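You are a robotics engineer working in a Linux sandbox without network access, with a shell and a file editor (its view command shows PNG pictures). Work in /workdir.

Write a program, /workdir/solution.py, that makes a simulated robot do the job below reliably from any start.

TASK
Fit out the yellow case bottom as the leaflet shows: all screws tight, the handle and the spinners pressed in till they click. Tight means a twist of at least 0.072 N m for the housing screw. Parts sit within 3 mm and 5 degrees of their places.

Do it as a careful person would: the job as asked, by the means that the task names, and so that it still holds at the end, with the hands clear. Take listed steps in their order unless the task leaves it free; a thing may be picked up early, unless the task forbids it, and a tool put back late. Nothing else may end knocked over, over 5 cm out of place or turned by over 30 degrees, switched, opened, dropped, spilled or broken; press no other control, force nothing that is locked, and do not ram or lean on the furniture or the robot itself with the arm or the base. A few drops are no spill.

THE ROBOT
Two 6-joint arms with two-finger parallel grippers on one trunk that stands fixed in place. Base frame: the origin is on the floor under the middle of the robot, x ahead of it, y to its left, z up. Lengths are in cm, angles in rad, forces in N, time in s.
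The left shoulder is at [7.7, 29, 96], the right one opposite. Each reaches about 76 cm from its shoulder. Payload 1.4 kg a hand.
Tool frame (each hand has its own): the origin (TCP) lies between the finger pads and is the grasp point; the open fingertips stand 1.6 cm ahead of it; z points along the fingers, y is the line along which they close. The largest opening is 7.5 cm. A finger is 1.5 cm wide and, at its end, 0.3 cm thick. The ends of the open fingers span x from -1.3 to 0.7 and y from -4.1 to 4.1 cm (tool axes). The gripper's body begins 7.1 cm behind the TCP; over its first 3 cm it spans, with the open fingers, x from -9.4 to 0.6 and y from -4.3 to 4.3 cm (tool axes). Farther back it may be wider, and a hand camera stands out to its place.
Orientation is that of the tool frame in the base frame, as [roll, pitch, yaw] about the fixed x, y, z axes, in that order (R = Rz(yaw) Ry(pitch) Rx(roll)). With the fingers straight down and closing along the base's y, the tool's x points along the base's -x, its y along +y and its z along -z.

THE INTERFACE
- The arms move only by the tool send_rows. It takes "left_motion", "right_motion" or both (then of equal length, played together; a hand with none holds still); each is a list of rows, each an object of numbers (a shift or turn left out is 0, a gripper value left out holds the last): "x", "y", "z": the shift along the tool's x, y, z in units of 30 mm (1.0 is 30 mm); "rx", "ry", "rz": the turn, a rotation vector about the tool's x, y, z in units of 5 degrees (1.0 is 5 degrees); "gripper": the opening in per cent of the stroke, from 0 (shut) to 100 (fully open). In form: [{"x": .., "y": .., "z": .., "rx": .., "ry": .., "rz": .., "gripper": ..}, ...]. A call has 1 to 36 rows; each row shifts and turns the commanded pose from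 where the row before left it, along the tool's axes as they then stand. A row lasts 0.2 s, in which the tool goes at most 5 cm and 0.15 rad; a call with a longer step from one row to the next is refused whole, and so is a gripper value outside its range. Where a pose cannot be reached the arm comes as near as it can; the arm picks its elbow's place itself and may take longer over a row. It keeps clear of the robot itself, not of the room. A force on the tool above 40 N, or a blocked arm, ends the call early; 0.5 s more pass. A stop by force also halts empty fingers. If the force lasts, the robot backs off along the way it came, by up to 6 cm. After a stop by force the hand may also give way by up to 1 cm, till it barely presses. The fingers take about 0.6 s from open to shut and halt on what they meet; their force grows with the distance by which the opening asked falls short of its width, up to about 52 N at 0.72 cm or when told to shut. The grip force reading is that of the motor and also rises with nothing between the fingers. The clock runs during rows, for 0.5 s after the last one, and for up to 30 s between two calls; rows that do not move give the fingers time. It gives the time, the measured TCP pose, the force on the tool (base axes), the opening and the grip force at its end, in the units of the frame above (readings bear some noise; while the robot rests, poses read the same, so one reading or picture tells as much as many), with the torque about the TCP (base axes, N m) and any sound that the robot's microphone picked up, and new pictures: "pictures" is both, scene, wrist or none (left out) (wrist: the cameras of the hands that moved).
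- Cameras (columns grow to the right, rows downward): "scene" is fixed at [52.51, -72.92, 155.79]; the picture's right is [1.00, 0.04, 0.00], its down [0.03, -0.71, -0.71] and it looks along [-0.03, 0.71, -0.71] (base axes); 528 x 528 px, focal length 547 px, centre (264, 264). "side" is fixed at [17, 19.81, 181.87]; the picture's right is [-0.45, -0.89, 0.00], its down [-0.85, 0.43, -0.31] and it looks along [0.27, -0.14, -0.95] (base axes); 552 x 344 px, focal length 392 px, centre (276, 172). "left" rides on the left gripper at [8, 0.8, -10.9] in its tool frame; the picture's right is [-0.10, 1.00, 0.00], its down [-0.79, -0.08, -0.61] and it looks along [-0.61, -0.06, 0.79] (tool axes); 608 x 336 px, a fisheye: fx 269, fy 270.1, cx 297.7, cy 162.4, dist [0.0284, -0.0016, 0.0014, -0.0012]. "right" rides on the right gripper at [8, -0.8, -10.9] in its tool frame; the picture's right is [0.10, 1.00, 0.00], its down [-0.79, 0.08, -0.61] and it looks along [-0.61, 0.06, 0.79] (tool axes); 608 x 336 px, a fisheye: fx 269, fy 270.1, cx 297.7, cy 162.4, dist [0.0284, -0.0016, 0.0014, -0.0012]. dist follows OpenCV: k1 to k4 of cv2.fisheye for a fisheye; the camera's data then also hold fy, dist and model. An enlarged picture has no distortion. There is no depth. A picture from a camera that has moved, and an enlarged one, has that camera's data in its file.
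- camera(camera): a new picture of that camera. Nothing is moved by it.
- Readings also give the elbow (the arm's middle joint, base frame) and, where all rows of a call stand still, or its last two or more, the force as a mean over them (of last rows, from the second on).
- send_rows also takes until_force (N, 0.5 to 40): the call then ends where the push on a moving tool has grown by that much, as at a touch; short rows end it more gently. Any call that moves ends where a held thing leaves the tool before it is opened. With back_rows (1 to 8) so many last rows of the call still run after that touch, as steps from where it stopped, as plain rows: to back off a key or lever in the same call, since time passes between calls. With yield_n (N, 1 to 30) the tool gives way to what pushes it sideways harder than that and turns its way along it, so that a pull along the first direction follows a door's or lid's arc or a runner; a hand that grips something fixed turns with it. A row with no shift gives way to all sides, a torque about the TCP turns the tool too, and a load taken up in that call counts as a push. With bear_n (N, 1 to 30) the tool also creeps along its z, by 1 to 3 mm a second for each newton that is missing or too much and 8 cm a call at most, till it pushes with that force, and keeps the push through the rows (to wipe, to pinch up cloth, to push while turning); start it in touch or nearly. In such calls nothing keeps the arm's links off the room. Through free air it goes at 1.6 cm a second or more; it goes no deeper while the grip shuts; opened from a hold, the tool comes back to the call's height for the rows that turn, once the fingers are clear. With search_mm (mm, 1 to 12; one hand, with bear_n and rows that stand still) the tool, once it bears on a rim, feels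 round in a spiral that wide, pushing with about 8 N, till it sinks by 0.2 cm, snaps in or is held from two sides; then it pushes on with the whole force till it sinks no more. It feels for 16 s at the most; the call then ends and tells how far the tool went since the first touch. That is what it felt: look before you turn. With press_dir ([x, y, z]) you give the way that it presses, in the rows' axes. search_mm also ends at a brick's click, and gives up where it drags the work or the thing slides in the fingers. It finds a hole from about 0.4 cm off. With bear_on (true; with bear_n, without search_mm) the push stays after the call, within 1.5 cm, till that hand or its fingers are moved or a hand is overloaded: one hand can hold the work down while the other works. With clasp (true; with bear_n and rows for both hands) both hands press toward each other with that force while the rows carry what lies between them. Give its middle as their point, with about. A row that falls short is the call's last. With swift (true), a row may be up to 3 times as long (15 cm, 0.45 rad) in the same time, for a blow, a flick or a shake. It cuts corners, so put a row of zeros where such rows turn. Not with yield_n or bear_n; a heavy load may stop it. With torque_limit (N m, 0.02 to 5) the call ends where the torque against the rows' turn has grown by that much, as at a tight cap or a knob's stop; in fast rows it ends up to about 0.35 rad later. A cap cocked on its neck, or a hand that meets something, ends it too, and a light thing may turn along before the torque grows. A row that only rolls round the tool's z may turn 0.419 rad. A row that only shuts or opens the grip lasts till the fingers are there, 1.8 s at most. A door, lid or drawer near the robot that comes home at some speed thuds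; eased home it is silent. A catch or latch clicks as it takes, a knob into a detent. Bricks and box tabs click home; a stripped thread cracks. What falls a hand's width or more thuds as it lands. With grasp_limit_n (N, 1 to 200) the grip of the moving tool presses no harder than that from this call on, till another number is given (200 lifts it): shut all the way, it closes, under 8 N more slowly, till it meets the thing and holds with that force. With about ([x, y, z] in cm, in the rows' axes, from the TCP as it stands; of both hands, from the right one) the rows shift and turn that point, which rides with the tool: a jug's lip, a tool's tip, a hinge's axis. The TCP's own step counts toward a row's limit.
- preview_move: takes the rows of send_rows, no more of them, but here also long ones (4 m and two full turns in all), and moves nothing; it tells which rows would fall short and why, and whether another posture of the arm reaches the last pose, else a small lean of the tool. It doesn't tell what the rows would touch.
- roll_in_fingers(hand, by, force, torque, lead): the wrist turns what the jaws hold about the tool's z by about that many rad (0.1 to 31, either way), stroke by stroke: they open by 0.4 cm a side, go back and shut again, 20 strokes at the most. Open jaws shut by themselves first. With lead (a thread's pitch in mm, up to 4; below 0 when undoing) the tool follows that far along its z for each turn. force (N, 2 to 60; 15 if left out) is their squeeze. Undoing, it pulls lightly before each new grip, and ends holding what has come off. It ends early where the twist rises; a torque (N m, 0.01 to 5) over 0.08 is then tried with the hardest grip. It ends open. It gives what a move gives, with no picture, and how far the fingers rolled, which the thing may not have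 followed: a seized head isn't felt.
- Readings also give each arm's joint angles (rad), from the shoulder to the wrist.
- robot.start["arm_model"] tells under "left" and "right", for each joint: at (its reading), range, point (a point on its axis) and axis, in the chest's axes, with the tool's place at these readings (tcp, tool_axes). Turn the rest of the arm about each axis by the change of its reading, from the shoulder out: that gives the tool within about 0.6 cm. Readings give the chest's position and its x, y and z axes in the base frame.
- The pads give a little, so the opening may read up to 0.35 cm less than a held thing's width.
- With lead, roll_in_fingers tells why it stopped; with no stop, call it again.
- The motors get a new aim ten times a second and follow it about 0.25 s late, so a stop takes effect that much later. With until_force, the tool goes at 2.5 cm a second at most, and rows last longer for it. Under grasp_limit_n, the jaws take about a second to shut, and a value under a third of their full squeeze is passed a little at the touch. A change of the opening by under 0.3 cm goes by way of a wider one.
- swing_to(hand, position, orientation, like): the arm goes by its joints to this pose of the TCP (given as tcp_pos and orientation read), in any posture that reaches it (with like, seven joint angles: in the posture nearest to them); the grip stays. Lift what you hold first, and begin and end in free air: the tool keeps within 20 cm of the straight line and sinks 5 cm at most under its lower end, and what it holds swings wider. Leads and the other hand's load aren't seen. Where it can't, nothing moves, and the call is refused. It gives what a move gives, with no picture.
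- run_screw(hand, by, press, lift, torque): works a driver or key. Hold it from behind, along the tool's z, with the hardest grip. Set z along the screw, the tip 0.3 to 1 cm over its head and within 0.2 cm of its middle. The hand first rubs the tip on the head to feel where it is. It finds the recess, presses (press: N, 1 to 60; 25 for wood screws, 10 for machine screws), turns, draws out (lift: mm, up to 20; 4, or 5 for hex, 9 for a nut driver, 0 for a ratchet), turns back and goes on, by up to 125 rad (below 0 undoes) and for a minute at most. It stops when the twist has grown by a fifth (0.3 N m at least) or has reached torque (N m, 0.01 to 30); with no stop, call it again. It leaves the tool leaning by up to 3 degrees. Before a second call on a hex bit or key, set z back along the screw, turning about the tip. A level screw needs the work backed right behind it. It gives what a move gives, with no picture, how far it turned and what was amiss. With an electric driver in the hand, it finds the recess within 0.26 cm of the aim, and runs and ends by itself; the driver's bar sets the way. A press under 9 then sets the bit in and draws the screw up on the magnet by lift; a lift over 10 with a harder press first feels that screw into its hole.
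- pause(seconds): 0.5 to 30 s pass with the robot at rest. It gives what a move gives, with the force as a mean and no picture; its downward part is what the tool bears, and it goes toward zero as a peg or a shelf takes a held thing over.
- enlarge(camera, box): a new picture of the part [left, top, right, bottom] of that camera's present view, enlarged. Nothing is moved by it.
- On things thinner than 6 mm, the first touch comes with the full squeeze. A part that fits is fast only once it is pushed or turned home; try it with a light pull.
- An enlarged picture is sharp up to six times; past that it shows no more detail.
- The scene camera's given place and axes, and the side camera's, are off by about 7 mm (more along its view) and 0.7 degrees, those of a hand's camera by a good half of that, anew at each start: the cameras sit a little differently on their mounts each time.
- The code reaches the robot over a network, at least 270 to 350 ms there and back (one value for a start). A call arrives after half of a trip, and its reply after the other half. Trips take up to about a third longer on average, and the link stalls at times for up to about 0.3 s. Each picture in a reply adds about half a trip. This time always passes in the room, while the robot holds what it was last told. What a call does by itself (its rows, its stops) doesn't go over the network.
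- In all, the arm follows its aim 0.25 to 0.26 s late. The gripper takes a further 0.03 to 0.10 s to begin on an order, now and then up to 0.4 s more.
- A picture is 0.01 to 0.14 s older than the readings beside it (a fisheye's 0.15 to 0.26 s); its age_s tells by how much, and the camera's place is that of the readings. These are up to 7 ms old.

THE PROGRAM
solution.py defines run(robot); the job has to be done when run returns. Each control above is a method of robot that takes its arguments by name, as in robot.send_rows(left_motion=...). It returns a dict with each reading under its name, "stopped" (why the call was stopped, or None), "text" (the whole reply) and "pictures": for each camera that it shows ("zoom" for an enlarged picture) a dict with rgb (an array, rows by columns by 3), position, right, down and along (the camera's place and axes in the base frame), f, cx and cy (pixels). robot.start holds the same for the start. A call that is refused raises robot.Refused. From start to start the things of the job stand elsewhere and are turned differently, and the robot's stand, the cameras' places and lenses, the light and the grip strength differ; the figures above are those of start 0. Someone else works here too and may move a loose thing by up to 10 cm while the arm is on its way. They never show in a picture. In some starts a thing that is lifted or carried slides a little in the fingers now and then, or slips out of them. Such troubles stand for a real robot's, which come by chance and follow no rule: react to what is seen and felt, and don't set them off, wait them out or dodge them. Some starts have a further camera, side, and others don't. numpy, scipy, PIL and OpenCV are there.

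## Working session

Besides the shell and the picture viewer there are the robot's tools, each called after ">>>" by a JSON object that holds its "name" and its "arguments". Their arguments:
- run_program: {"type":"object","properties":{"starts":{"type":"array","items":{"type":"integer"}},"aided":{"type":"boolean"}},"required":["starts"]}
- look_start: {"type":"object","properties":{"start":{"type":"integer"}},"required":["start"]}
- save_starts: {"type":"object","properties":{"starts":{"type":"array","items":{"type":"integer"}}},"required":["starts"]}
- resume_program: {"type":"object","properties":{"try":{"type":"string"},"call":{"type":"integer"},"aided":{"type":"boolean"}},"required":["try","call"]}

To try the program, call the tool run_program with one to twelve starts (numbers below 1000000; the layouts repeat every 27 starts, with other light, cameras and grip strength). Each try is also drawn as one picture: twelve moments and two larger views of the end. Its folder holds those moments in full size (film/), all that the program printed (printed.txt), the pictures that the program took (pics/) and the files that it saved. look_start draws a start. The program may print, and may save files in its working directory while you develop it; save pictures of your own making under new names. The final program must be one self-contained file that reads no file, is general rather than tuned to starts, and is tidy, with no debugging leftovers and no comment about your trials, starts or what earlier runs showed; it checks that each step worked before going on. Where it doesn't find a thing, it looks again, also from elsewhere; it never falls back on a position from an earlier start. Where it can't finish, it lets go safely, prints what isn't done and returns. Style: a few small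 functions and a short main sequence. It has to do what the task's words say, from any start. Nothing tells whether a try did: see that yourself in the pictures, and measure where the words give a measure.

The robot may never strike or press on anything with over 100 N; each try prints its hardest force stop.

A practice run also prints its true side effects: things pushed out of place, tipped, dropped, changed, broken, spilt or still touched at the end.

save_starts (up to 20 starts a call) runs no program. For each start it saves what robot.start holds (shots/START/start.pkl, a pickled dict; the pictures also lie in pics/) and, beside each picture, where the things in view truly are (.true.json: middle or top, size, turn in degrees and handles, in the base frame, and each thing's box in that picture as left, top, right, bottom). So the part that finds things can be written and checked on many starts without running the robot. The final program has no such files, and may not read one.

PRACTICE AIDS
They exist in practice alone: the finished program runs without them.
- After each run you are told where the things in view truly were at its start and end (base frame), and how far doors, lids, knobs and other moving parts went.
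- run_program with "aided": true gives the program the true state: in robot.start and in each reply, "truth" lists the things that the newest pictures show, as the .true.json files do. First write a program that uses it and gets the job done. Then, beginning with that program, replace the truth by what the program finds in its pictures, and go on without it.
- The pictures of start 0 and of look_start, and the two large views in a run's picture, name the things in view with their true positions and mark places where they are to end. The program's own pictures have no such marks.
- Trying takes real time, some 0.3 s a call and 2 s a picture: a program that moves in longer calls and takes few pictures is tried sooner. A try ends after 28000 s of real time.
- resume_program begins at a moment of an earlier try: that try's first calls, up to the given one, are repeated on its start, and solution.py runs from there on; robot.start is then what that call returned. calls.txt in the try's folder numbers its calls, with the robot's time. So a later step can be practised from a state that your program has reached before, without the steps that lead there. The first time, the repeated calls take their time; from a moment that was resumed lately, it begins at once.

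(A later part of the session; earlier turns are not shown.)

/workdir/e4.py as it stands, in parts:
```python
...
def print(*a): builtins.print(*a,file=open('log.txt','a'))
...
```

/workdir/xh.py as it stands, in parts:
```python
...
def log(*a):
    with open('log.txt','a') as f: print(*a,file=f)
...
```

```bash
cd /workdir && python3 t60.py; awk '/^INSTALL screw/{c++} c==3' runs/037_start60/log.txt | grep -v TEXT | cut -c1-170 | head -130
```

```text
miss start left along across z elev leanalong leanacross
[[ 57.     0.    -0.14   0.09   0.37  39.76   0.57   0.02 321.  ]
 [ 57.     0.     0.19   0.05   0.25  12.26   3.46  -2.51 379.  ]
 [ 59.     0.    -0.23  -0.02   0.34  38.94  -0.09  -0.59 324.  ]
 [ 59.     0.    -0.13   0.05   0.37  39.16  -0.29  -0.31 334.  ]
 [ 59.     0.    -0.28  -0.12   0.33  39.19   0.19  -0.87 344.  ]
 [ 60.     0.     0.04   0.06   0.37  25.21  -0.5    0.4  207.  ]
 [ 60.     0.     0.13  -0.05   0.28  27.65   1.34   2.86 217.  ]
 [ 60.     0.    -0.04  -0.04   0.33  25.08  -0.17   0.75 228.  ]
 [ 60.     0.    -0.11  -0.06   0.31  39.17  -0.15  -0.13 340.  ]
 [ 60.     0.    -0.1    0.12   0.35  39.09   0.19   0.22 350.  ]
 [ 62.     0.     0.08   0.02   0.39  24.5   -3.76   0.55 182.  ]
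 [ 62.     0.    -0.34   0.02   0.32  28.46   3.84   1.39 265.  ]
 [ 62.     0.    -0.13  -0.07   0.34  38.78  -0.34  -0.84 347.  ]
 [ 62.     0.    -0.13  -0.04   0.36  39.65   0.38  -0.63 357.  ]
 [ 62.     0.    -0.06   0.03   0.33  38.78  -0.31  -0.05 367.  ]
 [ 62.     0.    -0.12   0.03   0.36  39.07  -0.18  -0.28 377.  ]
 [ 69.     0.     0.     0.03   0.31  32.3    2.59   2.95 216.  ]
 [ 69.     0.    -0.08  -0.12   0.24  31.8    3.05   1.16 226.  ]
 [ 69.     0.    -0.09  -0.02   0.31  40.87  -0.04  -0.11 371.  ]
 [ 69.     0.    -0.14   0.06   0.33  40.84  -0.04   0.01 390.  ]
 [ 69.     0.     0.08   0.34   0.31  39.98  -1.25  -0.25 400.  ]
 [ 69.     0.    -0.03  -0.01   0.33  40.17  -0.71  -0.32 410.  ]
 [ 70.     1.     0.03  -0.04   0.34  27.52   1.53   1.41 102.  ]
 [ 70.     0.    -0.25  -0.07   0.38  28.92   0.79  -0.09 245.  ]
 [ 70.     0.    -0.06   0.05   0.33  27.58  -0.48  -1.21 255.  ]
 [ 70.     0.    -0.14  -0.05   0.29  27.9    0.23  -0.34 265.  ]
 [ 70.     0.    -0.08  -0.07   0.35  41.71  -0.3   -0.37 352.  ]]
mean [ 63.96   0.04  -0.08   0.01   0.33  33.87   0.35   0.1  302.63] sd [ 4.74  0.19  0.12  0.09  0.04  7.3   1.51  1.11 77.45]
floor start left along across z elev leanalong leanacross
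[[ 54.     1.     0.14   0.09  -0.11  19.77   0.33   0.39  85.  ]
 [ 54.     0.     0.    -0.07  -0.14  36.43  -0.34   0.62 310.  ]
 [ 57.     0.     0.04   0.04  -0.08  30.72  -1.13   0.73 188.  ]
 [ 57.     0.     0.01  -0.02   0.18  38.9   -0.24  -0.77 331.  ]
 [ 59.     1.    -0.     0.01  -0.01  29.08  -0.31   3.29 120.  ]
 [ 59.     0.     0.18   0.02  -0.17  26.01   3.31   2.28 256.  ]
 [ 59.     0.     0.     0.05  -0.05  38.61  -0.1   -0.16 357.  ]
 [ 60.     1.     0.33   0.03  -0.15  19.98   0.58  -1.11  71.  ]
 [ 60.     0.     0.19   0.03  -0.1   22.84  -3.69  -0.76 145.  ]
 [ 62.     0.    -0.25  -0.09   0.09  26.84   2.79   1.54 275.  ]
 [ 62.     0.     0.    -0.04  -0.09  33.08   0.32  -0.25 402.  ]
 [ 63.     0.     0.21   0.05  -0.05  18.57   0.36  -1.62  82.  ]
 [ 63.     0.    -0.    -0.    -0.12  34.82  -0.77  -1.18 183.  ]
 [ 63.     0.     0.12   0.03  -0.1   34.1   -2.13   0.55 242.  ]
 [ 65.     1.     0.02  -0.05  -0.14  27.07   1.97  -3.4   71.  ]
 [ 65.     0.     0.17  -0.03  -0.05  28.59   1.05  -0.04 136.  ]
 [ 65.     0.     0.06   0.07  -0.08  28.44  -0.01  -0.15 198.  ]
 [ 65.     0.     0.07  -0.03  -0.17  37.45  -0.1   -0.74 266.  ]
 [ 66.     0.     0.09   0.01  -0.07  21.43  -3.06   0.08 171.  ]
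 [ 69.     1.     0.23   0.01  -0.12  32.34   1.73  -2.66  80.  ]
 [ 69.     0.     0.17   0.11   0.07  31.66   0.04  -3.03 493.  ]
 [ 70.     1.     0.08   0.03  -0.14  30.68   1.33  -0.11 180.  ]]
mean [ 62.09   0.27   0.09   0.01  -0.07  29.43   0.09  -0.3  211.  ] sd [  4.42   0.45   0.12   0.05   0.08   6.04   1.63   1.55 113.38]
deep start left along across z elev leanalong leanacross
[[ 54.     0.     0.17  -0.02  -0.29  23.44   0.95  -1.95 147.  ]
 [ 54.     0.     0.26   0.05  -0.3   22.95  -0.7   -0.94 206.  ]
 [ 57.     1.     0.32   0.02  -0.34  16.17   2.62  -0.91 120.  ]
 [ 57.     0.     0.21   0.12  -0.35  24.84   4.06  -3.31 250.  ]
 [ 57.     0.    -0.12   0.02  -0.21  12.25   6.45  -0.53 389.  ]
 [ 59.     1.     0.46  -0.03  -0.3   18.43  -2.11  -1.48 191.  ]
 [ 60.     0.     0.13   0.12  -0.28  15.8   -0.72  -0.71 269.  ]
 [ 60.     0.     0.33   0.02  -0.36  37.65  -2.4    0.69 360.  ]
 [ 62.     1.     0.21  -0.04  -0.33  17.6    2.42  -1.05 107.  ]
 [ 62.     0.     0.14  -0.03  -0.3   25.81   0.99  -2.31 195.  ]
 [ 63.     0.     0.15  -0.04  -0.36  42.61   3.09  -1.2  319.  ]
 [ 66.     1.     0.23  -0.01  -0.31  20.66   1.83  -1.51  75.  ]
 [ 66.     0.     0.23   0.11  -0.29  22.61   2.23  -2.41 233.  ]
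 [ 66.     0.     0.31   0.04  -0.39  35.63   1.13  -3.68 304.  ]
 [ 69.     1.     0.14   0.09  -0.32  33.1    1.93  -2.48 148.  ]
 [ 69.     0.     0.14   0.09  -0.28   8.45  -2.97  -0.24 236.  ]
 [ 70.     1.     0.27  -0.11  -0.35  26.91   0.81   2.63 112.  ]
 [ 70.     0.    -0.     0.02  -0.25  27.17   1.16   2.26 275.  ]
 [ 70.     0.     0.31  -0.11  -0.37  40.29   1.28   3.88 362.  ]]
mean [ 62.68   0.32   0.2    0.02  -0.32  24.86   1.16  -0.8  226.21] sd [ 5.38  0.46  0.12  0.07  0.04  9.23  2.22  1.93 91.43]
INSTALL screw t 1557.8
plan screw [ 38.06 -31.18  75.28] -> [60.67 -8.16 79.66] housing goal right Hold tilt 33 tool z [ 0.49 -0.25 -0.83] [ 0.51  0.18 -0.84] incline -0.00 cost 2.00
CHECKPOINT screw629 call 629 t 1557.8
   fit194 x t=1570 m=0.84 d [-0.06 -0.35 -0.19 -0.32 -0.6  -0.19] sd [0.02 0.02 0.02] 0.3s
   fit195 SCREW t=1570 m=0.61 d [ 0.08  0.16  0.03 -0.01  0.14  0.12] sd [0.08 0.04 0.06] 0.6s
    glide [-0.05 -0.07 -0.12 -0.    0.18 -0.05] q2 2.51 F [-1.2  0.3  0.1]
   fit196 x t=1576 m=0.89 d [ 0.04 -0.02  0.08 -0.07  0.14 -0.05] sd [0.02 0.02 0.02] 0.2s
   fit197 SCREW t=1576 m=0.43 d [0.08 0.14 0.02 0.26 0.08 0.11] sd [0.09 0.04 0.05] 0.6s
    glide [-0.06  0.04 -0.05  0.    0.18 -0.01] q2 2.49 F [ 1.1  0.2 -0.4]
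    lower: left 0.85 -> 0.17 F [ 0.5 -0.1 -0.3]
    lower: left 0.17 -> 0.11 F [ 0.3 -0.1  1.2]
    lower: left 0.11 -> -0.08 F [-0.4  0.2  0.9]
   at part [-0.14  0.07 -0.08 -0.03  2.01  0.07]
   closed 0.82 [-0.13  0.11 -0.07  0.09  2.02  0.13] 42.7
    lift [ 0.19  0.01  0.19 -0.04 -0.57 -0.07] F [0.9 0.1 0. ] w 0.82
   fit198 SCREW t=1592 m=0.54 d [-0.02  0.03 -0.01 -0.16  4.37 -0.06] sd [0.06 0.03 0.03] 0.8s
    held screw change [-0.02  0.03 -0.01 -0.16  4.35 -0.06] w 0.82
   fit199 CASE t=1599 m=0.60 d [ 0.37  0.18 -0.22  0.01  0.01  0.19] sd [0.04 0.01 0.04] 1.8s
   fit200 HOUSING t=1599 m=0.69 d [-0.01  0.03  0.08  0.45  0.1   0.35] sd [0.03 0.01 0.02] 0.3s
   fit201 SCREW t=1599 m=0.62 d [ 0.04 -0.01 -0.01  2.81  2.78  0.52] sd [0.06 0.03 0.03] 0.3s
    held screw change [ 0.04 -0.01 -0.01  2.79  2.77  0.51] w 0.82
    glide [-0.11  0.03 -0.16 -0.04  0.02  0.27] q2 1.14 F [-0.1  0.1 -0.2]
   fit202 CASE t=1606 m=0.62 d [-0.15 -0.07  0.3  -0.12 -0.16 -0.2 ] sd [0.04 0.01 0.03] 1.5s
   fit203 HOUSING t=1606 m=0.80 d [ 0.07 -0.03 -0.03  0.35  0.19 -0.05] sd [0.03 0.01 0.01] 0.2s
   fit204 SCREW t=1606 m=0.56 d [ 0.01  0.04 -0.02 -1.94 -0.66 -0.92] sd [0.07 0.03 0.03] 2.3s
    held screw change [ 0.01  0.04 -0.02 -1.93 -0.66 -0.92] w 0.82
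    glide [-0.18 -0.06 -0.2  -0.2   0.38 -0.14] q2 1.14 F [-0.3 -0.5  0.2]
    glide [-0.07  0.03 -0.06 -0.09 -0.12 -0.06] q2 1.14 F [ 0.6 -0.2 -1.1]
    glide [-0.04 -0.   -0.01 -0.08  0.18  0.12] q2 1.13 F [-1.3 -1.  -0.5]
    lower: left 1.29 -> 0.78 F [-1.1 -0.4  1.2]
    lower: left 0.78 -> 0.19 F [-0.8 -1.2  2.3]
    lower: left 0.19 -> 0.16 F [-0.5 -0.4  1.2]
    lower: left 0.16 -> 0.16 F [-0.1  0.2  2.1]
   entered? [-0.08  0.02  0.23 -0.46  1.2   0.14] depth 0.47
   entered? [-0.08  0.02  0.23 -0.46  1.2   0.14] depth 0.47
    bear (0, 0, -3) [-0.11  0.    0.16 -0.07  0.43  0.08] F [ 0.6 -0.6  3.9] w 0.82
   press 3 N: over seat 0.19 clicks 0
    bear (0, 0, -6) [-0.17 -0.03  0.07 -0.1   0.54  0.08] F [-1.2 -0.6  5.2] w 0.82
   press 6 N: over seat 0.06 clicks 0
    bear (0, 0, -1) [ 0.07  0.1   0.2   0.1  -0.33 -0.11] F [-0.9 -0.7  1. ] w 0.82
   fit205 CASE t=1630 m=0.59 d [-0.08  0.01 -0.06  0.08 -0.02  0.12] sd [0.04 0.01 0.03] 1.3s
   fit206 HOUSING t=1630 m=0.62 d [ 0.05 -0.04 -0.03  0.09 -0.18 -0.14] sd [0.03 0.01 0.01] 0.2s
   fit207 SCREW t=1630 m=0.55 d [ 0.    0.    0.01 -0.42 -0.86 -0.06] sd [0.1  0.04 0.04] 1.2s
    held screw change [ 0.    0.    0.01 -0.42 -0.86 -0.06] w 0.82
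  SEATED screw over seat 0.30 seen 0.37 clicks 0
TROUBLE the screw doesn't go home
CHECKPOINT trouble666 call 666 t 1630.2
    lift [-0.01 -0.03 -0.32 -0.07  0.22 -0.  ] F [-1.7 -1.6  0.2] w 0.82
   fit208 SCREW t=1639 m=0.58 d [ 0.08 -0.03  0.05  2.26  1.27  1.95] sd [0.07 0.03 0.03] 1.2s
    held screw change [ 0.08 -0.03  0.05  2.25  1.27  1.94] w 0.82
way on (array([60.86, -8.04, 79.78]), True)
   fit209 CASE t=1643 m=0.57 d [-0.02  0.06  0.11  0.02 -0.03  0.03] sd [0.05 0.01 0.04] 1.4s
   fit210 HOUSING t=1643 m=0.85 d [ 0.1  -0.04 -0.03  0.29  0.2  -0.25] sd [0.02 0.01 0.01] 0.3s
   fit211 SCREW t=1643 m=0.66 d [ 0.01  0.03  0.01 -0.23  0.28  0.3 ] sd [0.07 0.01 0.03] 0.6s
    held screw change [ 0.01  0.03  0.01 -0.22  0.28  0.3 ] w 0.82
    glide [-0.14 -0.06 -0.3  -0.13  0.33  0.12] q2 1.11 F [0.5 0.7 0.2]
   fit212 CASE t=1650 m=0.56 d [ 0.1  -0.14  0.   -0.02 -0.1  -0.19] sd [0.05 0.01 0.03] 1.3s
   fit213 HOUSING t=1650 m=0.79 d [ 0.1  -0.05 -0.02  0.38  0.08 -0.31] sd [0.03 0.01 0.01] 0.3s
   fit214 SCREW t=1650 m=0.62 d [ 0.03  0.04  0.01 -0.44 -3.18 -0.24] sd [0.08 0.02 0.03] 0.2s
    held screw change [ 0.03  0.04  0.01 -0.44 -3.16 -0.24] w 0.82
    glide [-0.16 -0.02 -0.28 -0.22  0.38  0.09] q2 0.98 F [ 0.4  0.  -0.3]
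    glide [-0.14 -0.   -0.23 -0.11  0.22 -0.02] q2 0.99 F [-1.  -0.7 -0.5]
    glide [ 0.04  0.06  0.08 -0.04 -0.   -0.04] q2 0.97 F [ 0.2  0.2 -0.2]
    lower: left 1.38 -> 0.54 F [ 0.1 -0.1  0.3]
    lower: left 0.54 -> 0.33 F [-1.4 -0.4  0.9]
    lower: left 0.33 -> 0.11 F [-4.  -1.5  1.5]
    lower: left 0.11 -> 0.10 F [-2.5 -2.   1.7]
   entered? [-0.02  0.06  0.17 -0.48  0.98  0.01] depth 0.47
   entered? [-0.02  0.06  0.17 -0.48  0.98  0.01] depth 0.47
    bear (0, 0, -3) [ 0.04  0.01  0.18 -0.04 -0.   -0.16] F [2.7 1.4 3.8] w 0.82
   press 3 N: over seat 0.15 clicks 0
    bear (0, 0, -6) [-0.05  0.07  0.06 -0.06  0.23  0.13] F [-2.3 -0.5  5.6] w 0.82
   press 6 N: over seat 0.01 clicks 0
    bear (0, 0, -1) [ 0.18  0.01  0.21  0.03 -0.34 -0.22] F [0.2 0.4 1.4] w 0.82
   fit215 CASE t=1673 m=0.58 d [-0.02  0.07 -0.07 -0.02 -0.02  0.05] sd [0.05 0.01 0.03] 1.2s
   fit216 HOUSING t=1673 m=0.73 d [ 0.1  -0.05 -0.01  0.33  0.18 -0.41] sd [0.03 0.01 0.01] 0.8s
   fit217 SCREW t=1673 m=0.55 d [-0.02  0.04 -0.03 -3.41  0.96  0.34] sd [0.1  0.02 0.04] 1.0s
    held screw change [-0.02  0.04 -0.03 -3.4   0.96  0.34] w 0.82
  SEATED screw over seat 0.24 seen 0.28 clicks 0
TROUBLE the screw doesn't go home
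CHECKPOINT trouble688 call 688 t 1673.2
    lift [-0.07  0.1  -0.41 -0.17  0.21  0.02] F [4.1 1.6 0.5] w 0.82
   MOVED since reading 0.16 0.258
   fit218 SCREW t=1683 m=0.35 d [ 0.28 -0.05  0.8  -2.46 -2.98  2.94] sd [0.11 0.02 0.04] 1.0s
   fit219 SCREW t=1683 m=0.53 d [-0.   -0.17 -0.07  1.24  2.26 -0.35] sd [0.08 0.02 0.03] 0.8s
    held screw change [-0.   -0.17 -0.19  1.23  2.25 -0.35] w 0.82
way on (array([60.97, -8.08, 79.81]), True)
   fit220 CASE t=1687 m=0.72 d [ 0.    0.12  0.16 -0.03 -0.22  0.03] sd [0.05 0.01 0.04] 0.3s
   fit221 HOUSING t=1687 m=0.83 d [ 0.1  -0.06 -0.02  0.41  0.2  -0.08] sd [0.03 0.01 0.01] 0.3s
   fit222 SCREW t=1687 m=0.60 d [-0.   -0.02  0.08  2.22 -0.59  0.51] sd [0.07 0.01 0.03] 0.5s
    held screw change [-0.   -0.02  0.08  2.21 -0.58  0.51] w 0.82
    glide [-0.12 -0.01 -0.28 -0.02  0.44 -0.09] q2 0.98 F [-1.3 -1.   0.1]
   fit223 CASE t=1693 m=0.69 d [ 0.01 -0.17 -0.07  0.04  0.05 -0.1 ] sd [0.06 0.01 0.04] 0.2s
   fit224 HOUSING t=1693 m=0.79 d [ 0.06 -0.05 -0.    0.37  0.14 -0.62] sd [0.02 0.01 0.01] 0.4s
   fit225 SCREW t=1693 m=0.61 d [ 0.02  0.06  0.01 -2.3  -0.26  0.26] sd [0.1  0.01 0.04] 0.4s
    held screw change [ 0.02  0.06  0.01 -2.29 -0.26  0.26] w 0.82
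    glide [-0.11 -0.07 -0.24 -0.21  0.16  0.13] q2 1.01 F [-2.4 -0.5 -0.4]
    glide [-0.01 -0.01 -0.2  -0.21  0.16  0.13] q2 1.00 F [-0.7 -0.5 -1.1]
    lower: left 1.10 -> 0.75 F [-0.2 -0.8  0.9]
    lower: left 0.75 -> 0.15 F [-2.2 -0.8  1.6]
    lower: left 0.15 -> 0.15 F [-2.8 -1.5  1.6]
    lower: left 0.15 -> 0.15 F [-2.  -1.7  0.8]
   entered? [-0.04  0.01  0.22 -0.71  1.06  0.04] depth 0.47
   entered? [-0.04  0.01  0.22 -0.71  1.06  0.04] depth 0.47
    bear (0, 0, -3) [-0.02  0.04  0.17 -0.08  0.14  0.06] F [0.8 1.1 6.5] w 0.82
   press 3 N: over seat 0.18 clicks 0
    bear (0, 0, -6) [-0.11  0.1   0.08  0.03  0.23  0.12] F [-0.9  0.1  6.1] w 0.82
   press 6 N: over seat 0.06 clicks 0
    bear (0, 0, -1) [ 0.08 -0.    0.22  0.03 -0.3  -0.21] F [-0.1  0.4  2.3] w 0.82
   fit226 CASE t=1712 m=0.72 d [-0.04  0.04 -0.03 -0.02  0.04 -0.  ] sd [0.06 0.01 0.04] 0.2s
   fit227 HOUSING t=1712 m=0.65 d [ 0.14 -0.03 -0.03 -0.02 -0.33 -0.06] sd [0.03 0.01 0.01] 0.3s
   fit228 SCREW t=1712 m=0.47 d [ 0.   -0.03 -0.04 -1.19 -0.02  0.13] sd [0.1  0.01 0.04] 1.0s
    held screw change [ 0.   -0.03 -0.04 -1.19 -0.02  0.13] w 0.82
  SEATED screw over seat 0.30 seen 0.33 clicks 0
TROUBLE the screw doesn't go home
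CHECKPOINT trouble709 call 709 t 1712.2
    lift [-0.16 -0.07 -0.58 -0.24  0.45 -0.07] F [1.7 0.3 0.1] w 0.82
   fit229 SCREW t=1720 m=0.55 d [ 0.02 -0.    0.02  0.25 -0.21 -1.98] sd [0.1  0.01 0.04] 1.1s
    held screw change [ 0.02 -0.    0.02  0.25 -0.2  -1.97] w 0.82
way on (array([ 38.03, -31.56,  75.26]), False)
   fit230 x t=1728 m=0.94 d [-0.29 -0.01 -0.05 -0.31 -0.2  -0.05] sd [0.01 0.05 0.01] 0.3s
   fit231 SCREW t=1728 m=0.60 d [-0.04  0.01  0.02  1.5  -1.52 -1.76] sd [0.02 0.08 0.03] 0.2s
    held screw change [-0.04  0.01  0.02  1.49 -1.52 -1.75] w 0.82
    glide [-0.27 -0.   -0.13 -0.02  0.41  0.12] q2 2.16 F [0.3 0.6 0. ]
   fit232 x t=1734 m=0.94 d [-0.01  0.04  0.02 -0.08 -0.16  0.19] sd [0.01 0.06 0.01] 0.3s
   fit233 SCREW t=1734 m=0.65 d [-0.03 -0.02  0.02 -4.08 -2.42  0.37] sd [0.02 0.08 0.03] 0.2s
    held screw change [-0.03 -0.02  0.02 -4.06 -2.41  0.37] w 0.82
    glide [-0.07  0.03 -0.03 -0.05  0.27 -0.11] q2 2.10 F [-0.7 -0.5 -0.4]
    glide [-0.06  0.03 -0.08 -0.02  0.18  0.23] q2 2.10 F [-0.1 -0.9  0.4]
    lower: left 1.22 -> 0.33 F [ 0.4  0.4 -0.4]
```

```bash
cd /workdir && awk '/^tighten/{c++} c>=3&&c<=4' runs/037_start54/log.txt | grep -E "^tighten|turn t|screw gap|TROUBLE|INSTALLED|TRUTH|STOPPED" | cut -c1-150 | tail -62
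```

```text
    turn t2062 [ 0.05  0.64 -0.33  0.46  0.8   0.68] F [-4.   2.1  9. ] w 0.76 q2 0.65 30.6
   STOPPED 2069.6 stopped in row 13 (left hand): the force on the tool passed its limit at 40 N (the readings are from after the stop); the commanded 
  screw gap -0.07 turned 6.57 hard 1.07 hole in tool [ 2.64 -0.25  3.49] creep [-0.02 -0.46  0.29 -0.01]
   STOPPED 2101.1 stopped in row 13 (left hand): the held thing left the tool; the commanded pose is now the measured one
  screw gap -0.15 turned 6.57 hard 1.07 hole in tool [ 2.72 -0.25  3.8 ] creep [ 0.29 -0.65  0.39  0.33]
   STOPPED 2132.1 stopped in row 15 (left hand): the arm was blocked; the commanded pose is now the measured one
  screw gap -0.12 turned 6.57 hard 1.07 hole in tool [ 1.05 -0.6   2.63] creep [ 0.36 -0.8   0.46  0.15]
    turn t2154 [-0.06  0.62 -0.33  0.39  0.22  1.65] F [ 0.5 -0.5  8.6] w 0.75 q2 0.54 34.3
    turn t2163 [-0.01  0.52 -0.31  0.49  0.67  1.2 ] F [-2.4  1.4  8.6] w 0.72 q2 0.54 44.2
  screw gap -0.08 turned 6.88 hard 1.37 hole in tool [3.66 0.12 3.85] creep [ 0.32 -0.77  0.27  0.22]
   STOPPED 2192.4 stopped in row 8 (left hand): the held thing left the tool; the commanded pose is now the measured one
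  screw gap -0.07 turned 6.88 hard 1.37 hole in tool [ 2.47 -0.05  3.78] creep [ 0.69 -0.98  0.33  0.6 ]
   STOPPED 2217.9 stopped in row 15 (left hand): the held thing left the tool; the commanded pose is now the measured one
  screw gap -0.07 turned 6.88 hard 1.37 hole in tool [ 1.35 -0.64  2.71] creep [ 0.74 -1.16  0.39  0.44]
   STOPPED 2248.4 stopped in row 2 (left hand): the held thing left the tool; the commanded pose is now the measured one
  screw gap -0.07 turned 6.88 hard 1.37 hole in tool [1.23 0.   3.1 ] creep [ 1.17 -1.13  0.41  1.03]
   STOPPED 2278.9 stopped in row 15 (left hand): the arm was blocked; the commanded pose is now the measured one
  screw gap -0.06 turned 6.88 hard 1.37 hole in tool [ 1.88 -0.7   2.76] creep [ 0.96 -1.43  0.38  0.59]
   STOPPED 2309.9 stopped in row 7 (left hand): the held thing left the tool; the commanded pose is now the measured one
TROUBLE a screw doesn't get tight
tighten right tilt 42.00000000000001 [  5. -30.]
  screw gap -0.07 turned 0.00 hard 0.00 hole in tool [2.37 0.36 4.56] creep [ 0.39  0.4  -0.4   0.5 ]
    turn t2353 [-0.23  0.12 -0.2   0.16  0.55  1.41] F [-0.8  0.4  6. ] w 0.79 q2 0.52 41.0
    turn t2360 [-0.13  0.12 -0.23 -0.09  0.76  0.64] F [-1.5 -1.1  7.8] w 0.7 q2 0.51 39.9
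    turn t2367 [-0.13  0.13 -0.23 -0.39  0.68  0.84] F [-1.9 -2.2  8.8] w 0.76 q2 0.52 39.8
    turn t2374 [-0.09  0.07 -0.22  0.03  0.44  0.74] F [-1.8 -2.   8. ] w 0.79 q2 0.60 34.7
  screw gap -0.05 turned 0.39 hard 0.39 hole in tool [ 0.66 -0.13  1.51] creep [ 0.42  0.3  -0.43  0.64]
    turn t2384 [-0.21  0.16 -0.19 -0.34  0.59  0.75] F [-2.5 -2.1  8.2] w 0.8 q2 0.56 31.4
    turn t2391 [-0.29  0.16 -0.26 -0.43  0.51  0.61] F [-0.4 -1.4  8.2] w 0.76 q2 0.55 35.0
    turn t2398 [-0.28  0.34 -0.2  -0.37  0.8   0.93] F [-2.  -0.4  7.6] w 0.75 q2 0.55 36.5
    turn t2406 [-0.31  0.33 -0.22 -0.04  1.2   0.97] F [-0.5 -0.1  8.5] w 0.61 q2 0.49 45.7
  screw gap -0.04 turned 0.78 hard 0.78 hole in tool [ 0.41 -0.01  1.76] creep [ 0.62  0.4  -0.42  1.03]
   STOPPED 2415.5 stopped in row 11 (right hand): the held thing left the tool; the commanded pose is now the measured one
  screw gap -0.05 turned 0.78 hard 0.78 hole in tool [ 0.95 -0.03  3.09] creep [ 0.96  0.53 -0.28  1.4 ]
    turn t2435 [-0.46  0.01 -0.24  0.27 -0.45  1.63] F [0.2 0.6 8.5] w 0.77 q2 0.55 30.3
    turn t2442 [-0.49  0.13 -0.29  0.21  0.45  1.52] F [-0.7 -1.8  8.1] w 0.78 q2 0.57 38.7
    turn t2449 [-0.46  0.19 -0.23  0.32  0.19  1.2 ] F [-1.9 -1.4  7.7] w 0.76 q2 0.56 35.6
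    turn t2456 [-0.46  0.2  -0.29  0.29  0.4   1.21] F [-0.9  0.1  7.9] w 0.74 q2 0.54 36.3
  screw gap -0.05 turned 1.17 hard 1.17 hole in tool [ 0.59 -0.04  1.57] creep [ 0.98  0.48 -0.42  1.54]
    turn t2465 [-0.55  0.2  -0.24  0.23  0.04  1.31] F [-0.9 -1.   8. ] w 0.72 q2 0.56 41.9
    turn t2472 [-0.5   0.29 -0.2   0.1  -0.15  1.71] F [-1.6 -1.3  8.4] w 0.75 q2 0.55 42.6
    turn t2479 [-0.31  0.32 -0.27  0.58  0.03  1.4 ] F [-2.7 -1.7  9.1] w 0.73 q2 0.53 35.2
   STOPPED 2484.3 stopped in row 2 (right hand): the held thing left the tool; the commanded pose is now the measured one
  screw gap -0.04 turned 1.46 hard 1.46 hole in tool [0.76 0.21 3.28] creep [ 1.74  0.73 -0.29  2.46]
    turn t2515 [-0.42 -0.13 -0.31  0.74 -1.87  2.06] F [1.  0.7 9.1] w 0.77 q2 0.53 39.5
    turn t2522 [-0.53  0.2  -0.31  0.74 -1.    2.11] F [2.9 1.4 7.3] w 0.75 q2 0.52 34.3
    turn t2529 [-0.58  0.09 -0.3   0.67 -0.55  1.68] F [-1.6 -0.5  7.6] w 0.76 q2 0.51 42.8
    turn t2536 [-0.25 -0.09 -0.29  0.57 -1.36  1.86] F [ 0.5 -0.7  6.9] w 0.75 q2 0.51 34.9
  screw gap -0.06 turned 1.85 hard 1.85 hole in tool [ 0.62 -0.06  1.55] creep [ 1.69  0.7  -0.38  2.52]
    turn t2546 [-0.54  0.03 -0.31  0.5  -0.66  1.55] F [-2.1 -0.5  8.7] w 0.77 q2 0.51 43.5
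    turn t2552 [-0.47  0.03 -0.22  0.5  -0.66  1.71] F [1.6 2.5 9.1] w 0.76 q2 0.51 35.2
    turn t2559 [-0.46  0.05 -0.25  0.88 -1.35  1.98] F [ 3.2  1.9 10. ] w 0.76 q2 0.55 36.1
    turn t2567 [-0.59  0.12 -0.3   0.75 -0.67  1.62] F [-0.9  0.3  8.8] w 0.75 q2 0.53 35.3
  screw gap -0.06 turned 2.24 hard 2.24 hole in tool [0.61 0.03 1.57] creep [ 1.7   0.67 -0.39  2.53]
    turn t2576 [-0.55  0.16 -0.19  1.19 -0.95  1.68] F [2.6 1.2 7.1] w 0.75 q2 0.54 35.5
    turn t2583 [-0.54  0.1  -0.34  0.98 -0.95  1.64] F [0.1 0.7 9.2] w 0.77 q2 0.54 34.6
    turn t2590 [-0.41 -0.05 -0.16  0.98 -1.01  1.84] F [1.9 1.2 8. ] w 0.76 q2 0.54 31.0
INSTALLED screw t 2596.9 setbacks 1
   TRUTH case bottom [56.6, 2.6, 76.6] -89.0 0 [74.0, 79.2]
   TRUTH housing screw [62.9, -6.8, 78.9] -150.0 0 [78.1, 79.7]
   TRUTH case bottom [56.6, 2.6, 76.6] -89.0 0 [74.0, 79.2]
   TRUTH housing screw [50.5, -6.9, 79.4] -57.0 0 [78.6, 80.2]
```

```bash
cd /workdir && cat > t62.py <<'E'
import re,glob
for f in sorted(glob.glob('runs/037_start*/log.txt')):
    s=f.split('start')[1][:2]; cur=None; out=[]
    for l in open(f):
        if l.startswith('tighten'):
            if cur: print(cur+' '.join(out))
            w=l.split(); cur=f'{s} {w[1][0]} t{float(w[3]):.0f}: '; out=[]
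        m=re.match(r'  screw gap (\S+) turned (\S+) hard (\S+).*creep \[\s*(\S+)\s+(\S+)\s+(\S+)\s+(\S+?)\s*\]',l)
        if m: out.append('%.1f%s:%d'%(float(m[2]),'h' if float(m[3])>0 else '',round(100*float(m[1])))); cr=m.groups()[3:]
        if l.startswith('   STOPPED') and cur: out.append('X')
        if l.startswith(('INSTALLED screw','TROUBLE')) and cur: print(cur+' '.join(out),'|',cr[0],cr[1],cr[3],l[:4] if l[0]=='I' else l[8:40].strip()); cur=None
E
python3 t62.py | grep -v "fell short" | cut -c1-330
```

```text
54 l t30: 0.0:48 0.0:48 0.6:34 1.2:33 1.8:24 2.4:19 3.1:14 3.7:11 4.3:6 4.7h:2 5.2h:-3 5.7h:-5 6.1h:-9 6.6h:-9 7.0h:-10 7.5h:-9 | 0.37 0.21 -0.07 INST
54 l t21: 0.0:45 0.7:41 1.3:37 2.0:29 2.7:23 3.3:20 4.0:10 4.7:5 5.0h:5 5.3h:-1 5.7h:-4 6.0h:-3 6.3h:-3 6.7h:-4 7.0h:-4 | -0.13 0.12 -0.78 INST
54 l t48: 0.0:38 0.6:38 1.2:37 1.8:30 2.4:26 3.1:25 3.7:14 4.3:8 4.9:11 5.5:8 6.0h:4 6.4h:-9 X 6.6h:-7 X 6.6h:-15 X 6.6h:-12 6.9h:-8 X 6.9h:-7 X 6.9h:-7 X 6.9h:-7 X 6.9h:-6 X | 0.96 -1.43 0.59 a screw doesn't get tight
54 r t42: 0.0:-7 0.4h:-5 0.8h:-4 X 0.8h:-5 1.2h:-5 X 1.5h:-4 1.9h:-6 2.2h:-6 | 1.7 0.67 2.53 INST
54 r t21: 0.0:54 0.7:39 1.3:35 2.0:29 2.7:24 3.3:18 4.0:13 4.7:7 5.0h:5 5.3h:3 5.7h:0 6.0h:-4 6.3h:-6 6.7h:-6 7.0h:-6 7.3h:-5 | 0.23 0.21 0.56 INST
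57 l t27: 0.0:48 0.5:40 1.0:36 1.5:34 2.0:31 2.5:26 3.0:19 3.5:16 4.0:10 4.5:8 5.0:4 5.3h:3 5.7h:-2 6.0h:-4 6.3h:-7 6.7h:-8 7.0h:-7 7.3h:-7 | -0.03 0.37 -0.18 INST
57 l t9: 0.0:48 0.0:48 0.7:42 1.3:37 2.0:22 2.7:14 3.3:13 4.0:6 4.3h:2 4.7h:2 5.0h:8 5.3h:-4 5.7h:-1 6.0h:-3 6.3h:-3 6.7h:-6 | -0.01 0.63 -0.37 INST
57 r t39: 0.0:45 0.5:37 1.0:30 1.5:26 1.9:20 2.4:17 2.9:12 3.4:12 3.9:6 4.3h:4 4.7h:1 5.1h:3 5.2h:3 5.5h:-2 5.9h:-4 6.3h:-6 6.7h:-7 7.1h:-8 7.5h:-7 | 1.46 0.06 1.84 INST
57 r t24:  | 1.46 0.06 1.84 the screw isn't where it was
57 r t21: 0.0:42 0.7:41 1.3:34 2.0:31 2.7:21 3.3:15 4.0:8 4.7:4 5.0h:1 5.3h:-9 5.7h:-8 6.0h:-8 6.3h:-10 6.7h:-13 7.0h:-10 | -0.12 0.34 0.38 INST
59 l t36: 0.0:36 0.6:37 1.1:34 1.7:29 2.2:23 2.8:16 3.3:13 3.9:8 4.4:5 4.8h:0 5.1h:0 5.4h:-3 5.8h:-3 6.1h:-8 6.4h:-8 6.8h:-10 7.1h:-12 7.4h:-11 7.8h:-10 | -0.14 0.47 0.77 INST
59 l t12: 0.0:37 0.7:34 1.3:31 2.0:33 2.5:27 3.2:24 3.8:17 4.5:13 5.2:6 5.5h:0 5.8h:-4 6.2h:-8 6.5h:-8 6.8h:-9 7.2h:-9 7.5h:-11 7.8h:-10 | 0.03 0.94 -1.81 INST
59 r t36: 0.0:39 0.5:36 1.0:35 1.5:29 2.0:21 2.5:22 3.0:18 3.5:14 4.0:10 4.5:6 4.8h:4 5.2h:1 5.5h:-2 5.8h:-6 6.2h:-7 6.5h:-6 6.8h:-7 7.2h:-7 | 0.55 -0.46 0.27 INST
60 l t33: 0.0:43 0.1:40 0.6:40 1.1:34 1.6:31 2.1:31 2.6:21 2.9:20 3.4:15 3.9:13 4.4:9 4.9:5 5.2h:3 5.6h:-3 6.0h:-6 6.4h:-9 6.4h:-7 6.8h:-8 7.1h:-8 7.5h:-9 | 0.25 0.22 0.16 INST
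60 l t18: 0.0:51 0.7:46 1.3:37 2.0:24 2.7:24 3.3:14 4.0:11 4.7:5 5.0h:6 5.3h:8 5.7h:6 6.0h:2 6.3h:0 6.7h:1 7.0h:0 7.3h:2 | 0.05 -0.29 -0.36 INST
60 r t30: 0.0:44 0.5:43 1.0:38 1.5:34 1.9:31 2.4:27 2.9:21 3.4:17 3.9:14 4.1:15 4.6:7 5.0h:6 5.3h:2 5.7h:-1 6.1h:-3 6.5h:-3 6.9h:-4 7.3h:-6 7.7h:-5 | 0.91 -1.07 0.35 INST
60 r t12: 0.0:11 0.7:6 1.0h:4 1.3h:-4 1.7h:-9 2.0h:-13 2.3h:-14 2.7h:-14 3.0h:-18 3.0h:-11 | 0.09 0.22 -0.38 INST
62 l t42: 0.0:42 0.5:36 1.0:30 1.5:27 2.0:24 2.5:21 3.0:17 3.5:15 4.0:12 4.5:9 5.0:2 5.3h:-1 5.7h:-3 6.0h:-5 6.3h:-5 6.7h:-8 7.0h:-6 7.3h:-7 | -0.04 0.66 0.94 INST
62 l t21: 0.0:44 0.7:36 1.3:31 2.0:23 2.7:19 3.3:14 4.0:14 4.7:9 5.3:1 5.7h:-7 6.0h:-7 6.3h:-11 6.7h:-11 7.0h:-11 7.3h:-11 7.7h:-11 | 0.1 0.19 -1.16 INST
62 r t45: 0.0:49 0.5:35 1.0:25 | -0.84 -0.27 -0.31 the case isn't where it was
62 r t39: 0.0:32 0.5:31 1.0:26 1.5:22 1.9:17 2.4:13 2.9:6 3.3h:6 3.6h:4 4.0h:-3 X 4.0h:-20 4.1h:-3 4.4h:-4 4.8h:-5 5.1h:-8 5.4h:-5 | 1.61 -0.8 1.24 INST
62 r t24: 0.0:51 0.7:41 1.3:34 2.0:27 2.7:27 3.3:24 4.0:13 4.7:14 5.3:-2 5.7h:-3 6.0h:-8 6.3h:-7 6.7h:-8 7.0h:-9 7.3h:-7 7.5h:-12 7.8h:-6 | 0.06 -0.07 0.46 INST
63 r t45: 0.0:41 | 0.3 -0.06 -0.17 the screw isn't where it was
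63 r t45: 0.0:39 0.6:36 1.2:32 1.8:27 2.3:22 2.9:17 3.1:15 3.7:10 4.3:5 4.6h:3 5.0h:0 5.3h:-4 5.6h:-6 6.0h:-8 6.3h:-8 6.6h:-10 X 6.8h:-8 | 0.52 0.23 -0.04 INST
63 l t24: 0.0:44 0.7:37 1.3:32 2.0:26 2.7:20 3.3:14 4.0:10 4.7:3 5.0h:1 5.3h:-2 5.7h:-5 6.0h:-7 6.3h:-7 6.7h:-8 7.0h:-7 | -0.07 0.12 -0.31 INST
63 r t27: 0.0:48 0.3:63 0.9:42 1.5:41 2.0:45 2.5:29 3.1:29 3.7:41 4.2:17 4.8:17 5.4:17 6.0:17 6.3h:17 6.6h:17 7.0h:17 7.3h:17 7.6h:17 8.0h:17 8.3h:17 | -0.03 -0.11 0.24 INST
63 r t15: 0.0:51 0.7:43 1.3:41 2.0:33 2.7:26 3.3:23 4.0:12 4.7:12 5.3:8 6.0:-1 6.3h:-1 6.7h:-2 7.0h:-2 7.3h:-2 7.7h:-2 8.0h:-2 8.3h:-2 | -0.22 -0.63 0.09 INST
65 l t33: 0.0:47 0.6:32 1.1:31 1.7:29 2.2:23 2.8:17 3.3:15 3.9:8 4.4:3 4.9h:1 5.3h:1 5.7h:-6 6.1h:-9 6.5h:-11 6.9h:-10 7.4h:-11 | 0.26 -0.09 -0.46 INST
65 l t18: 0.0:69 0.7:35 1.3:25 2.0:23 2.7:16 3.3:13 4.0:8 4.7:7 5.3:2 5.7h:3 6.0h:2 6.3h:-1 6.7h:1 7.0h:0 7.3h:1 7.7h:0 | 0.08 -0.11 -1.25 INST
65 r t36: 0.0:44 0.5:35 1.0:31 1.5:28 2.0:23 2.5:22 3.0:14 3.5:13 4.0:10 4.5:6 4.8h:3 5.2h:1 5.5h:-2 5.8h:-5 6.2h:-6 6.5h:-6 6.8h:-7 7.2h:-6 | 0.53 -0.07 0.34 INST
65 r t18: 0.0:47 0.7:38 1.3:34 2.0:23 2.7:17 3.3:11 4.0:4 4.3h:2 4.7h:-1 5.0h:-4 5.3h:-7 5.7h:-8 6.0h:-11 6.3h:-12 6.7h:-13 7.0h:-14 7.3h:-13 | -0.68 0.01 -0.31 INST
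66 l t42: 0.0:53 0.1:41 0.3:37 0.4:35 1.0:25 1.6:29 1.7:27 1.9:27 2.1:22 X 2.6:19 2.7:19 3.2:13 3.8:8 4.2:6 4.6h:1 4.9h:1 5.2h:-2 5.6h:-8 5.9h:-9 6.0h:-7 X 6.0h:-9 6.1h:-9 6.2h:-8 X 6.4h:-6 6.6h:-11 6.7h:-8 6.8h:-8 | 0.52 0.17 1.18 INST
66 l t21: 0.0:49 0.7:37 1.3:29 2.0:25 2.7:18 3.3:7 4.0:2 4.3h:-1 4.7h:3 5.0h:2 5.3h:0 5.7h:-3 6.0h:-5 6.3h:-6 6.7h:-10 7.0h:-7 | 0.06 -0.1 -0.33 INST
66 r t36: 0.0:43 0.5:38 1.0:32 1.5:29 2.0:24 2.5:21 3.0:19 3.5:13 4.0:9 4.5:5 4.8h:2 5.2h:-1 5.5h:-4 5.8h:-4 6.2h:-7 6.5h:-8 6.8h:-9 7.2h:-9 7.5h:-9 | 0.87 0.1 1.16 INST
66 r t24: 0.0:40 0.7:46 1.3:39 1.8:31 2.5:27 3.2:20 3.8:16 4.5:11 5.2:5 5.5h:0 5.8h:-3 6.2h:-4 6.5h:-4 6.8h:-4 7.2h:-4 7.5h:-4 | 0. 0.25 0.25 INST
69 l t39: 0.0:42 0.5:37 1.0:30 1.5:28 1.9:22 2.4:22 2.9:18 3.4:13 3.9:9 4.4:7 4.9:2 5.2h:-1 5.6h:-6 5.7h:-5 6.1h:-8 6.5h:-5 6.9h:-6 7.3h:-6 | 0.57 -0. -0.95 INST
69 l t21: 0.0:36 0.0:36 0.7:34 1.3:28 2.0:24 2.7:22 3.3:20 4.0:7 4.7:-1 5.0h:-1 5.3h:-2 5.7h:-1 6.0h:-4 6.3h:-6 6.7h:-7 7.0h:-9 7.3h:-8 7.7h:-9 | 0.43 0.32 -0.9 INST
69 r t30:  | 0.43 0.32 -0.9 the screw isn't where it was
69 r t33: 0.0:27 0.6:23 1.1:19 1.7:13 2.2:9 2.8:5 3.1h:2 3.4h:0 3.8h:-3 4.1h:-13 4.3h:-12 X 4.3h:-13 X 4.3h:-10 4.6h:-11 X 4.6h:-9 4.9h:-13 5.2h:-12 5.6h:-9 | 0.16 -0.61 -0.4 INST
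69 r t12: 0.0:22 0.7:12 1.3:9 2.0:2 2.3h:1 2.7h:1 3.0h:1 3.3h:0 3.7h:-1 4.0h:0 4.3h:-1 | -0.15 -0.94 0.72 INST
70 l t39: 0.0:42 0.0:41 0.5:38 1.0:35 1.5:32 2.0:26 2.5:21 3.0:16 3.5:14 4.0:9 4.5:5 4.8h:5 5.2h:-1 5.5h:-4 5.8h:-6 6.2h:-5 6.5h:-6 6.8h:-5 | 0.4 -0.22 -1.02 INST
70 l t24: 0.0:42 0.7:38 1.3:32 2.0:26 2.7:18 3.3:12 4.0:5 4.3h:7 4.7h:6 5.0h:2 5.3h:-1 5.7h:-1 6.0h:-5 6.3h:-6 6.7h:-6 7.0h:-7 7.3h:-7 | 0.2 0.43 -0.91 INST
70 r t33: 0.0:45 0.5:37 1.0:37 1.5:33 1.9:30 2.4:28 2.9:24 3.4:17 3.9:13 4.4:10 4.9:6 5.2h:3 5.6h:-1 6.0h:-3 6.4h:-5 X 6.6h:-7 X 6.8h:-7 X 6.8h:-8 X 7.0h:-10 7.4h:-6 7.8h:-7 | 0.08 -1.72 -1.46 INST
70 r t24: 0.0:-14 0.3h:-13 0.7h:-17 1.0h:-16 1.3h:-17 1.7h:-16 2.0h:-15 2.3h:-16 | -0.05 0.31 0.31 INST
```

```bash
cd /workdir && for s in 57 63 69; do grep -B7 "TROUBLE the screw isn't where" runs/037_start$s/log.txt | grep -v TEXT | cut -c1-150; echo; done; awk '/^tighten/{c++} c==4' runs/037_start63/log.txt | grep SCREW | cut -c1-130 | head -20
```

```text
   TRUTH wheel housing [50.4, -10.1, 79.9] -83.0 0 [78.8, 81.0]
INSTALL screw t 595.4
plan screw [ 38.79 -22.52  75.41] -> [59.74 11.83 79.8 ] housing goal left Hold tilt 36 tool z [ 0.28 -0.52 -0.81] [ 0.58 -0.1  -0.81] incline -0.00 c
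CHECKPOINT screw278 call 278 t 595.4
   MOVED since reading 0.12 0.195
   fit073 x t=612 m=0.66 d [ 0.21 -0.77  0.41 -0.24 -0.7   0.19] sd [0.01 0.04 0.02] 1.2s
   fit074 SCREW t=612 m=0.19 d [ 0.34  0.17  0.03 -0.07  0.18 -0.03] sd [0.05 0.09 0.07] 0.6s
TROUBLE the screw isn't where it was
--
   TRUTH housing screw [51.5, -6.7, 79.4] -50.0 31 [78.5, 80.4]
CHECKPOINT finish972 call 972 t 2439.5
tighten right tilt 23.99999999999999 [125.   5.]
   MOVED since reading 0.15 0.217
   fit332 CASE t=2448 m=0.78 d [ 0.25 -0.03  0.02 -0.04  0.15 -0.03] sd [0.02 0.01 0.02] 0.4s
   fit333 HOUSING t=2448 m=0.54 d [ 0.01 -0.01 -0.05  0.06  0.05  0.38] sd [0.01 0.01 0.02] 0.9s
   fit334 SCREW t=2448 m=0.25 d [-0.02 -0.02 -0.05 -0.78  1.5   0.  ] sd [0.03 0.03 0.05] 0.6s
TROUBLE the screw isn't where it was

    back t601 miss [-0.5  -0.34 -0.22] bias [-0.2  -0.14  0.  ] F [2.3 1.4 1.4] q2 0.59
    lift [-0.1  -0.06 -0.45  0.01  0.17 -0.01] F [ 3.5  1.4 -0.5] w 1.39
   MOVED since reading 0.14 0.249
   fit086 CASE t=607 m=0.64 d [-0.41 -0.03 -0.36  0.04  0.25 -0.19] sd [0.02 0.04 0.04] 1.2s
   fit087 HOUSING t=607 m=0.74 d [ 0.03  0.15 -0.03 -0.12  0.18  0.28] sd [0.01 0.03 0.01] 0.2s
   MOVED since reading 0.18 0.232
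   fit088 SCREW t=607 m=0.22 d [ 0.04 -0.02 -0.04  1.62  1.99  0.02] sd [0.03 0.05 0.03] 0.8s
TROUBLE the screw isn't where it was

   TRUTH case bottom [55.0, 0.5, 76.6] -92.0 0 [74.0, 79.2]
   TRUTH housing screw [60.7, -8.9, 79.4] -110.0 32 [78.4, 80.4]
CHECKPOINT finish770 call 770 t 1886.5
tighten right tilt 29.99999999999999 [ 20. -20.]
   fit237 CASE t=1899 m=0.73 d [ 0.16 -0.26  0.18  0.05 -0.21  0.07] sd [0.03 0.01 0.03] 0.3s
   fit238 HOUSING t=1899 m=0.78 d [ 0.05  0.07 -0.05  0.1   0.45 -0.01] sd [0.02 0.01 0.01] 0.3s
   fit239 SCREW t=1899 m=0.15 d [ 0.01 -0.03 -0.15 -1.87 -1.26 -0.04] sd [0.04 0.02 0.04] 1.0s
TROUBLE the screw isn't where it was

   fit245 SCREW t=1574 m=0.65 d [ 0.03 -0.02 -0.19 -3.13  2.57  0.  ] sd [0.02 0.04 0.03] 0.2s
   fit248 SCREW t=1598 m=0.63 d [ 0.01  0.    0.15 -3.78  1.35  0.01] sd [0.02 0.04 0.03] 0.1s
   fit251 SCREW t=1635 m=0.67 d [ 0.03 -0.02 -0.21 -1.6   3.27 -0.02] sd [0.02 0.04 0.03] 0.1s
   fit254 SCREW t=1678 m=0.61 d [ 0.1  -0.04 -0.01 -0.76  5.04 -0.06] sd [0.02 0.04 0.03] 0.3s
   fit257 SCREW t=1717 m=0.53 d [ 0.08 -0.03  0.04 -1.21  4.2  -0.04] sd [0.02 0.04 0.03] 0.9s
   fit260 SCREW t=1755 m=0.91 d [ 0.02 -0.01 -0.16  0.09  0.04 -0.02] sd [0.02 0.04 0.02] 0.1s
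   fit263 SCREW t=1778 m=0.22 d [0.   0.   0.14 0.01 0.   0.  ] sd [0.04 0.04 0.03] 0.5s
   fit266 SCREW t=1801 m=0.31 d [-0.02  0.01  0.12  0.01 -0.    0.01] sd [0.03 0.04 0.03] 0.5s
   fit269 SCREW t=1835 m=0.69 d [-0.07  0.02 -0.24 -0.   -0.01  0.04] sd [0.02 0.04 0.03] 0.3s
   fit272 SCREW t=1866 m=0.00 d [0. 0. 0. 0. 0. 0.] sd [0.04 0.04 0.2 ] 0.2s
   fit275 SCREW t=1890 m=0.00 d [0. 0. 0. 0. 0. 0.] sd [0.04 0.04 0.2 ] 0.2s
   fit278 SCREW t=1914 m=0.00 d [0. 0. 0. 0. 0. 0.] sd [0.04 0.04 0.2 ] 0.1s
   fit281 SCREW t=1934 m=0.00 d [0. 0. 0. 0. 0. 0.] sd [0.04 0.04 0.2 ] 0.2s
   fit284 SCREW t=1954 m=0.00 d [0. 0. 0. 0. 0. 0.] sd [0.04 0.04 0.2 ] 0.1s
   fit287 SCREW t=1974 m=0.00 d [0. 0. 0. 0. 0. 0.] sd [0.04 0.04 0.2 ] 0.1s
   fit290 SCREW t=1994 m=0.00 d [0. 0. 0. 0. 0. 0.] sd [0.04 0.04 0.2 ] 0.1s
   fit293 SCREW t=2015 m=0.00 d [0. 0. 0. 0. 0. 0.] sd [0.04 0.04 0.2 ] 0.1s
   fit296 SCREW t=2035 m=0.00 d [0. 0. 0. 0. 0. 0.] sd [0.04 0.04 0.2 ] 0.1s
   fit299 SCREW t=2055 m=0.00 d [0. 0. 0. 0. 0. 0.] sd [0.04 0.04 0.2 ] 0.1s
   fit301 SCREW t=2074 m=0.66 d [ 0.03  0.07  0.01 -0.07 -0.25  0.18] sd [0.05 0.03 0.07] 0.2s
```

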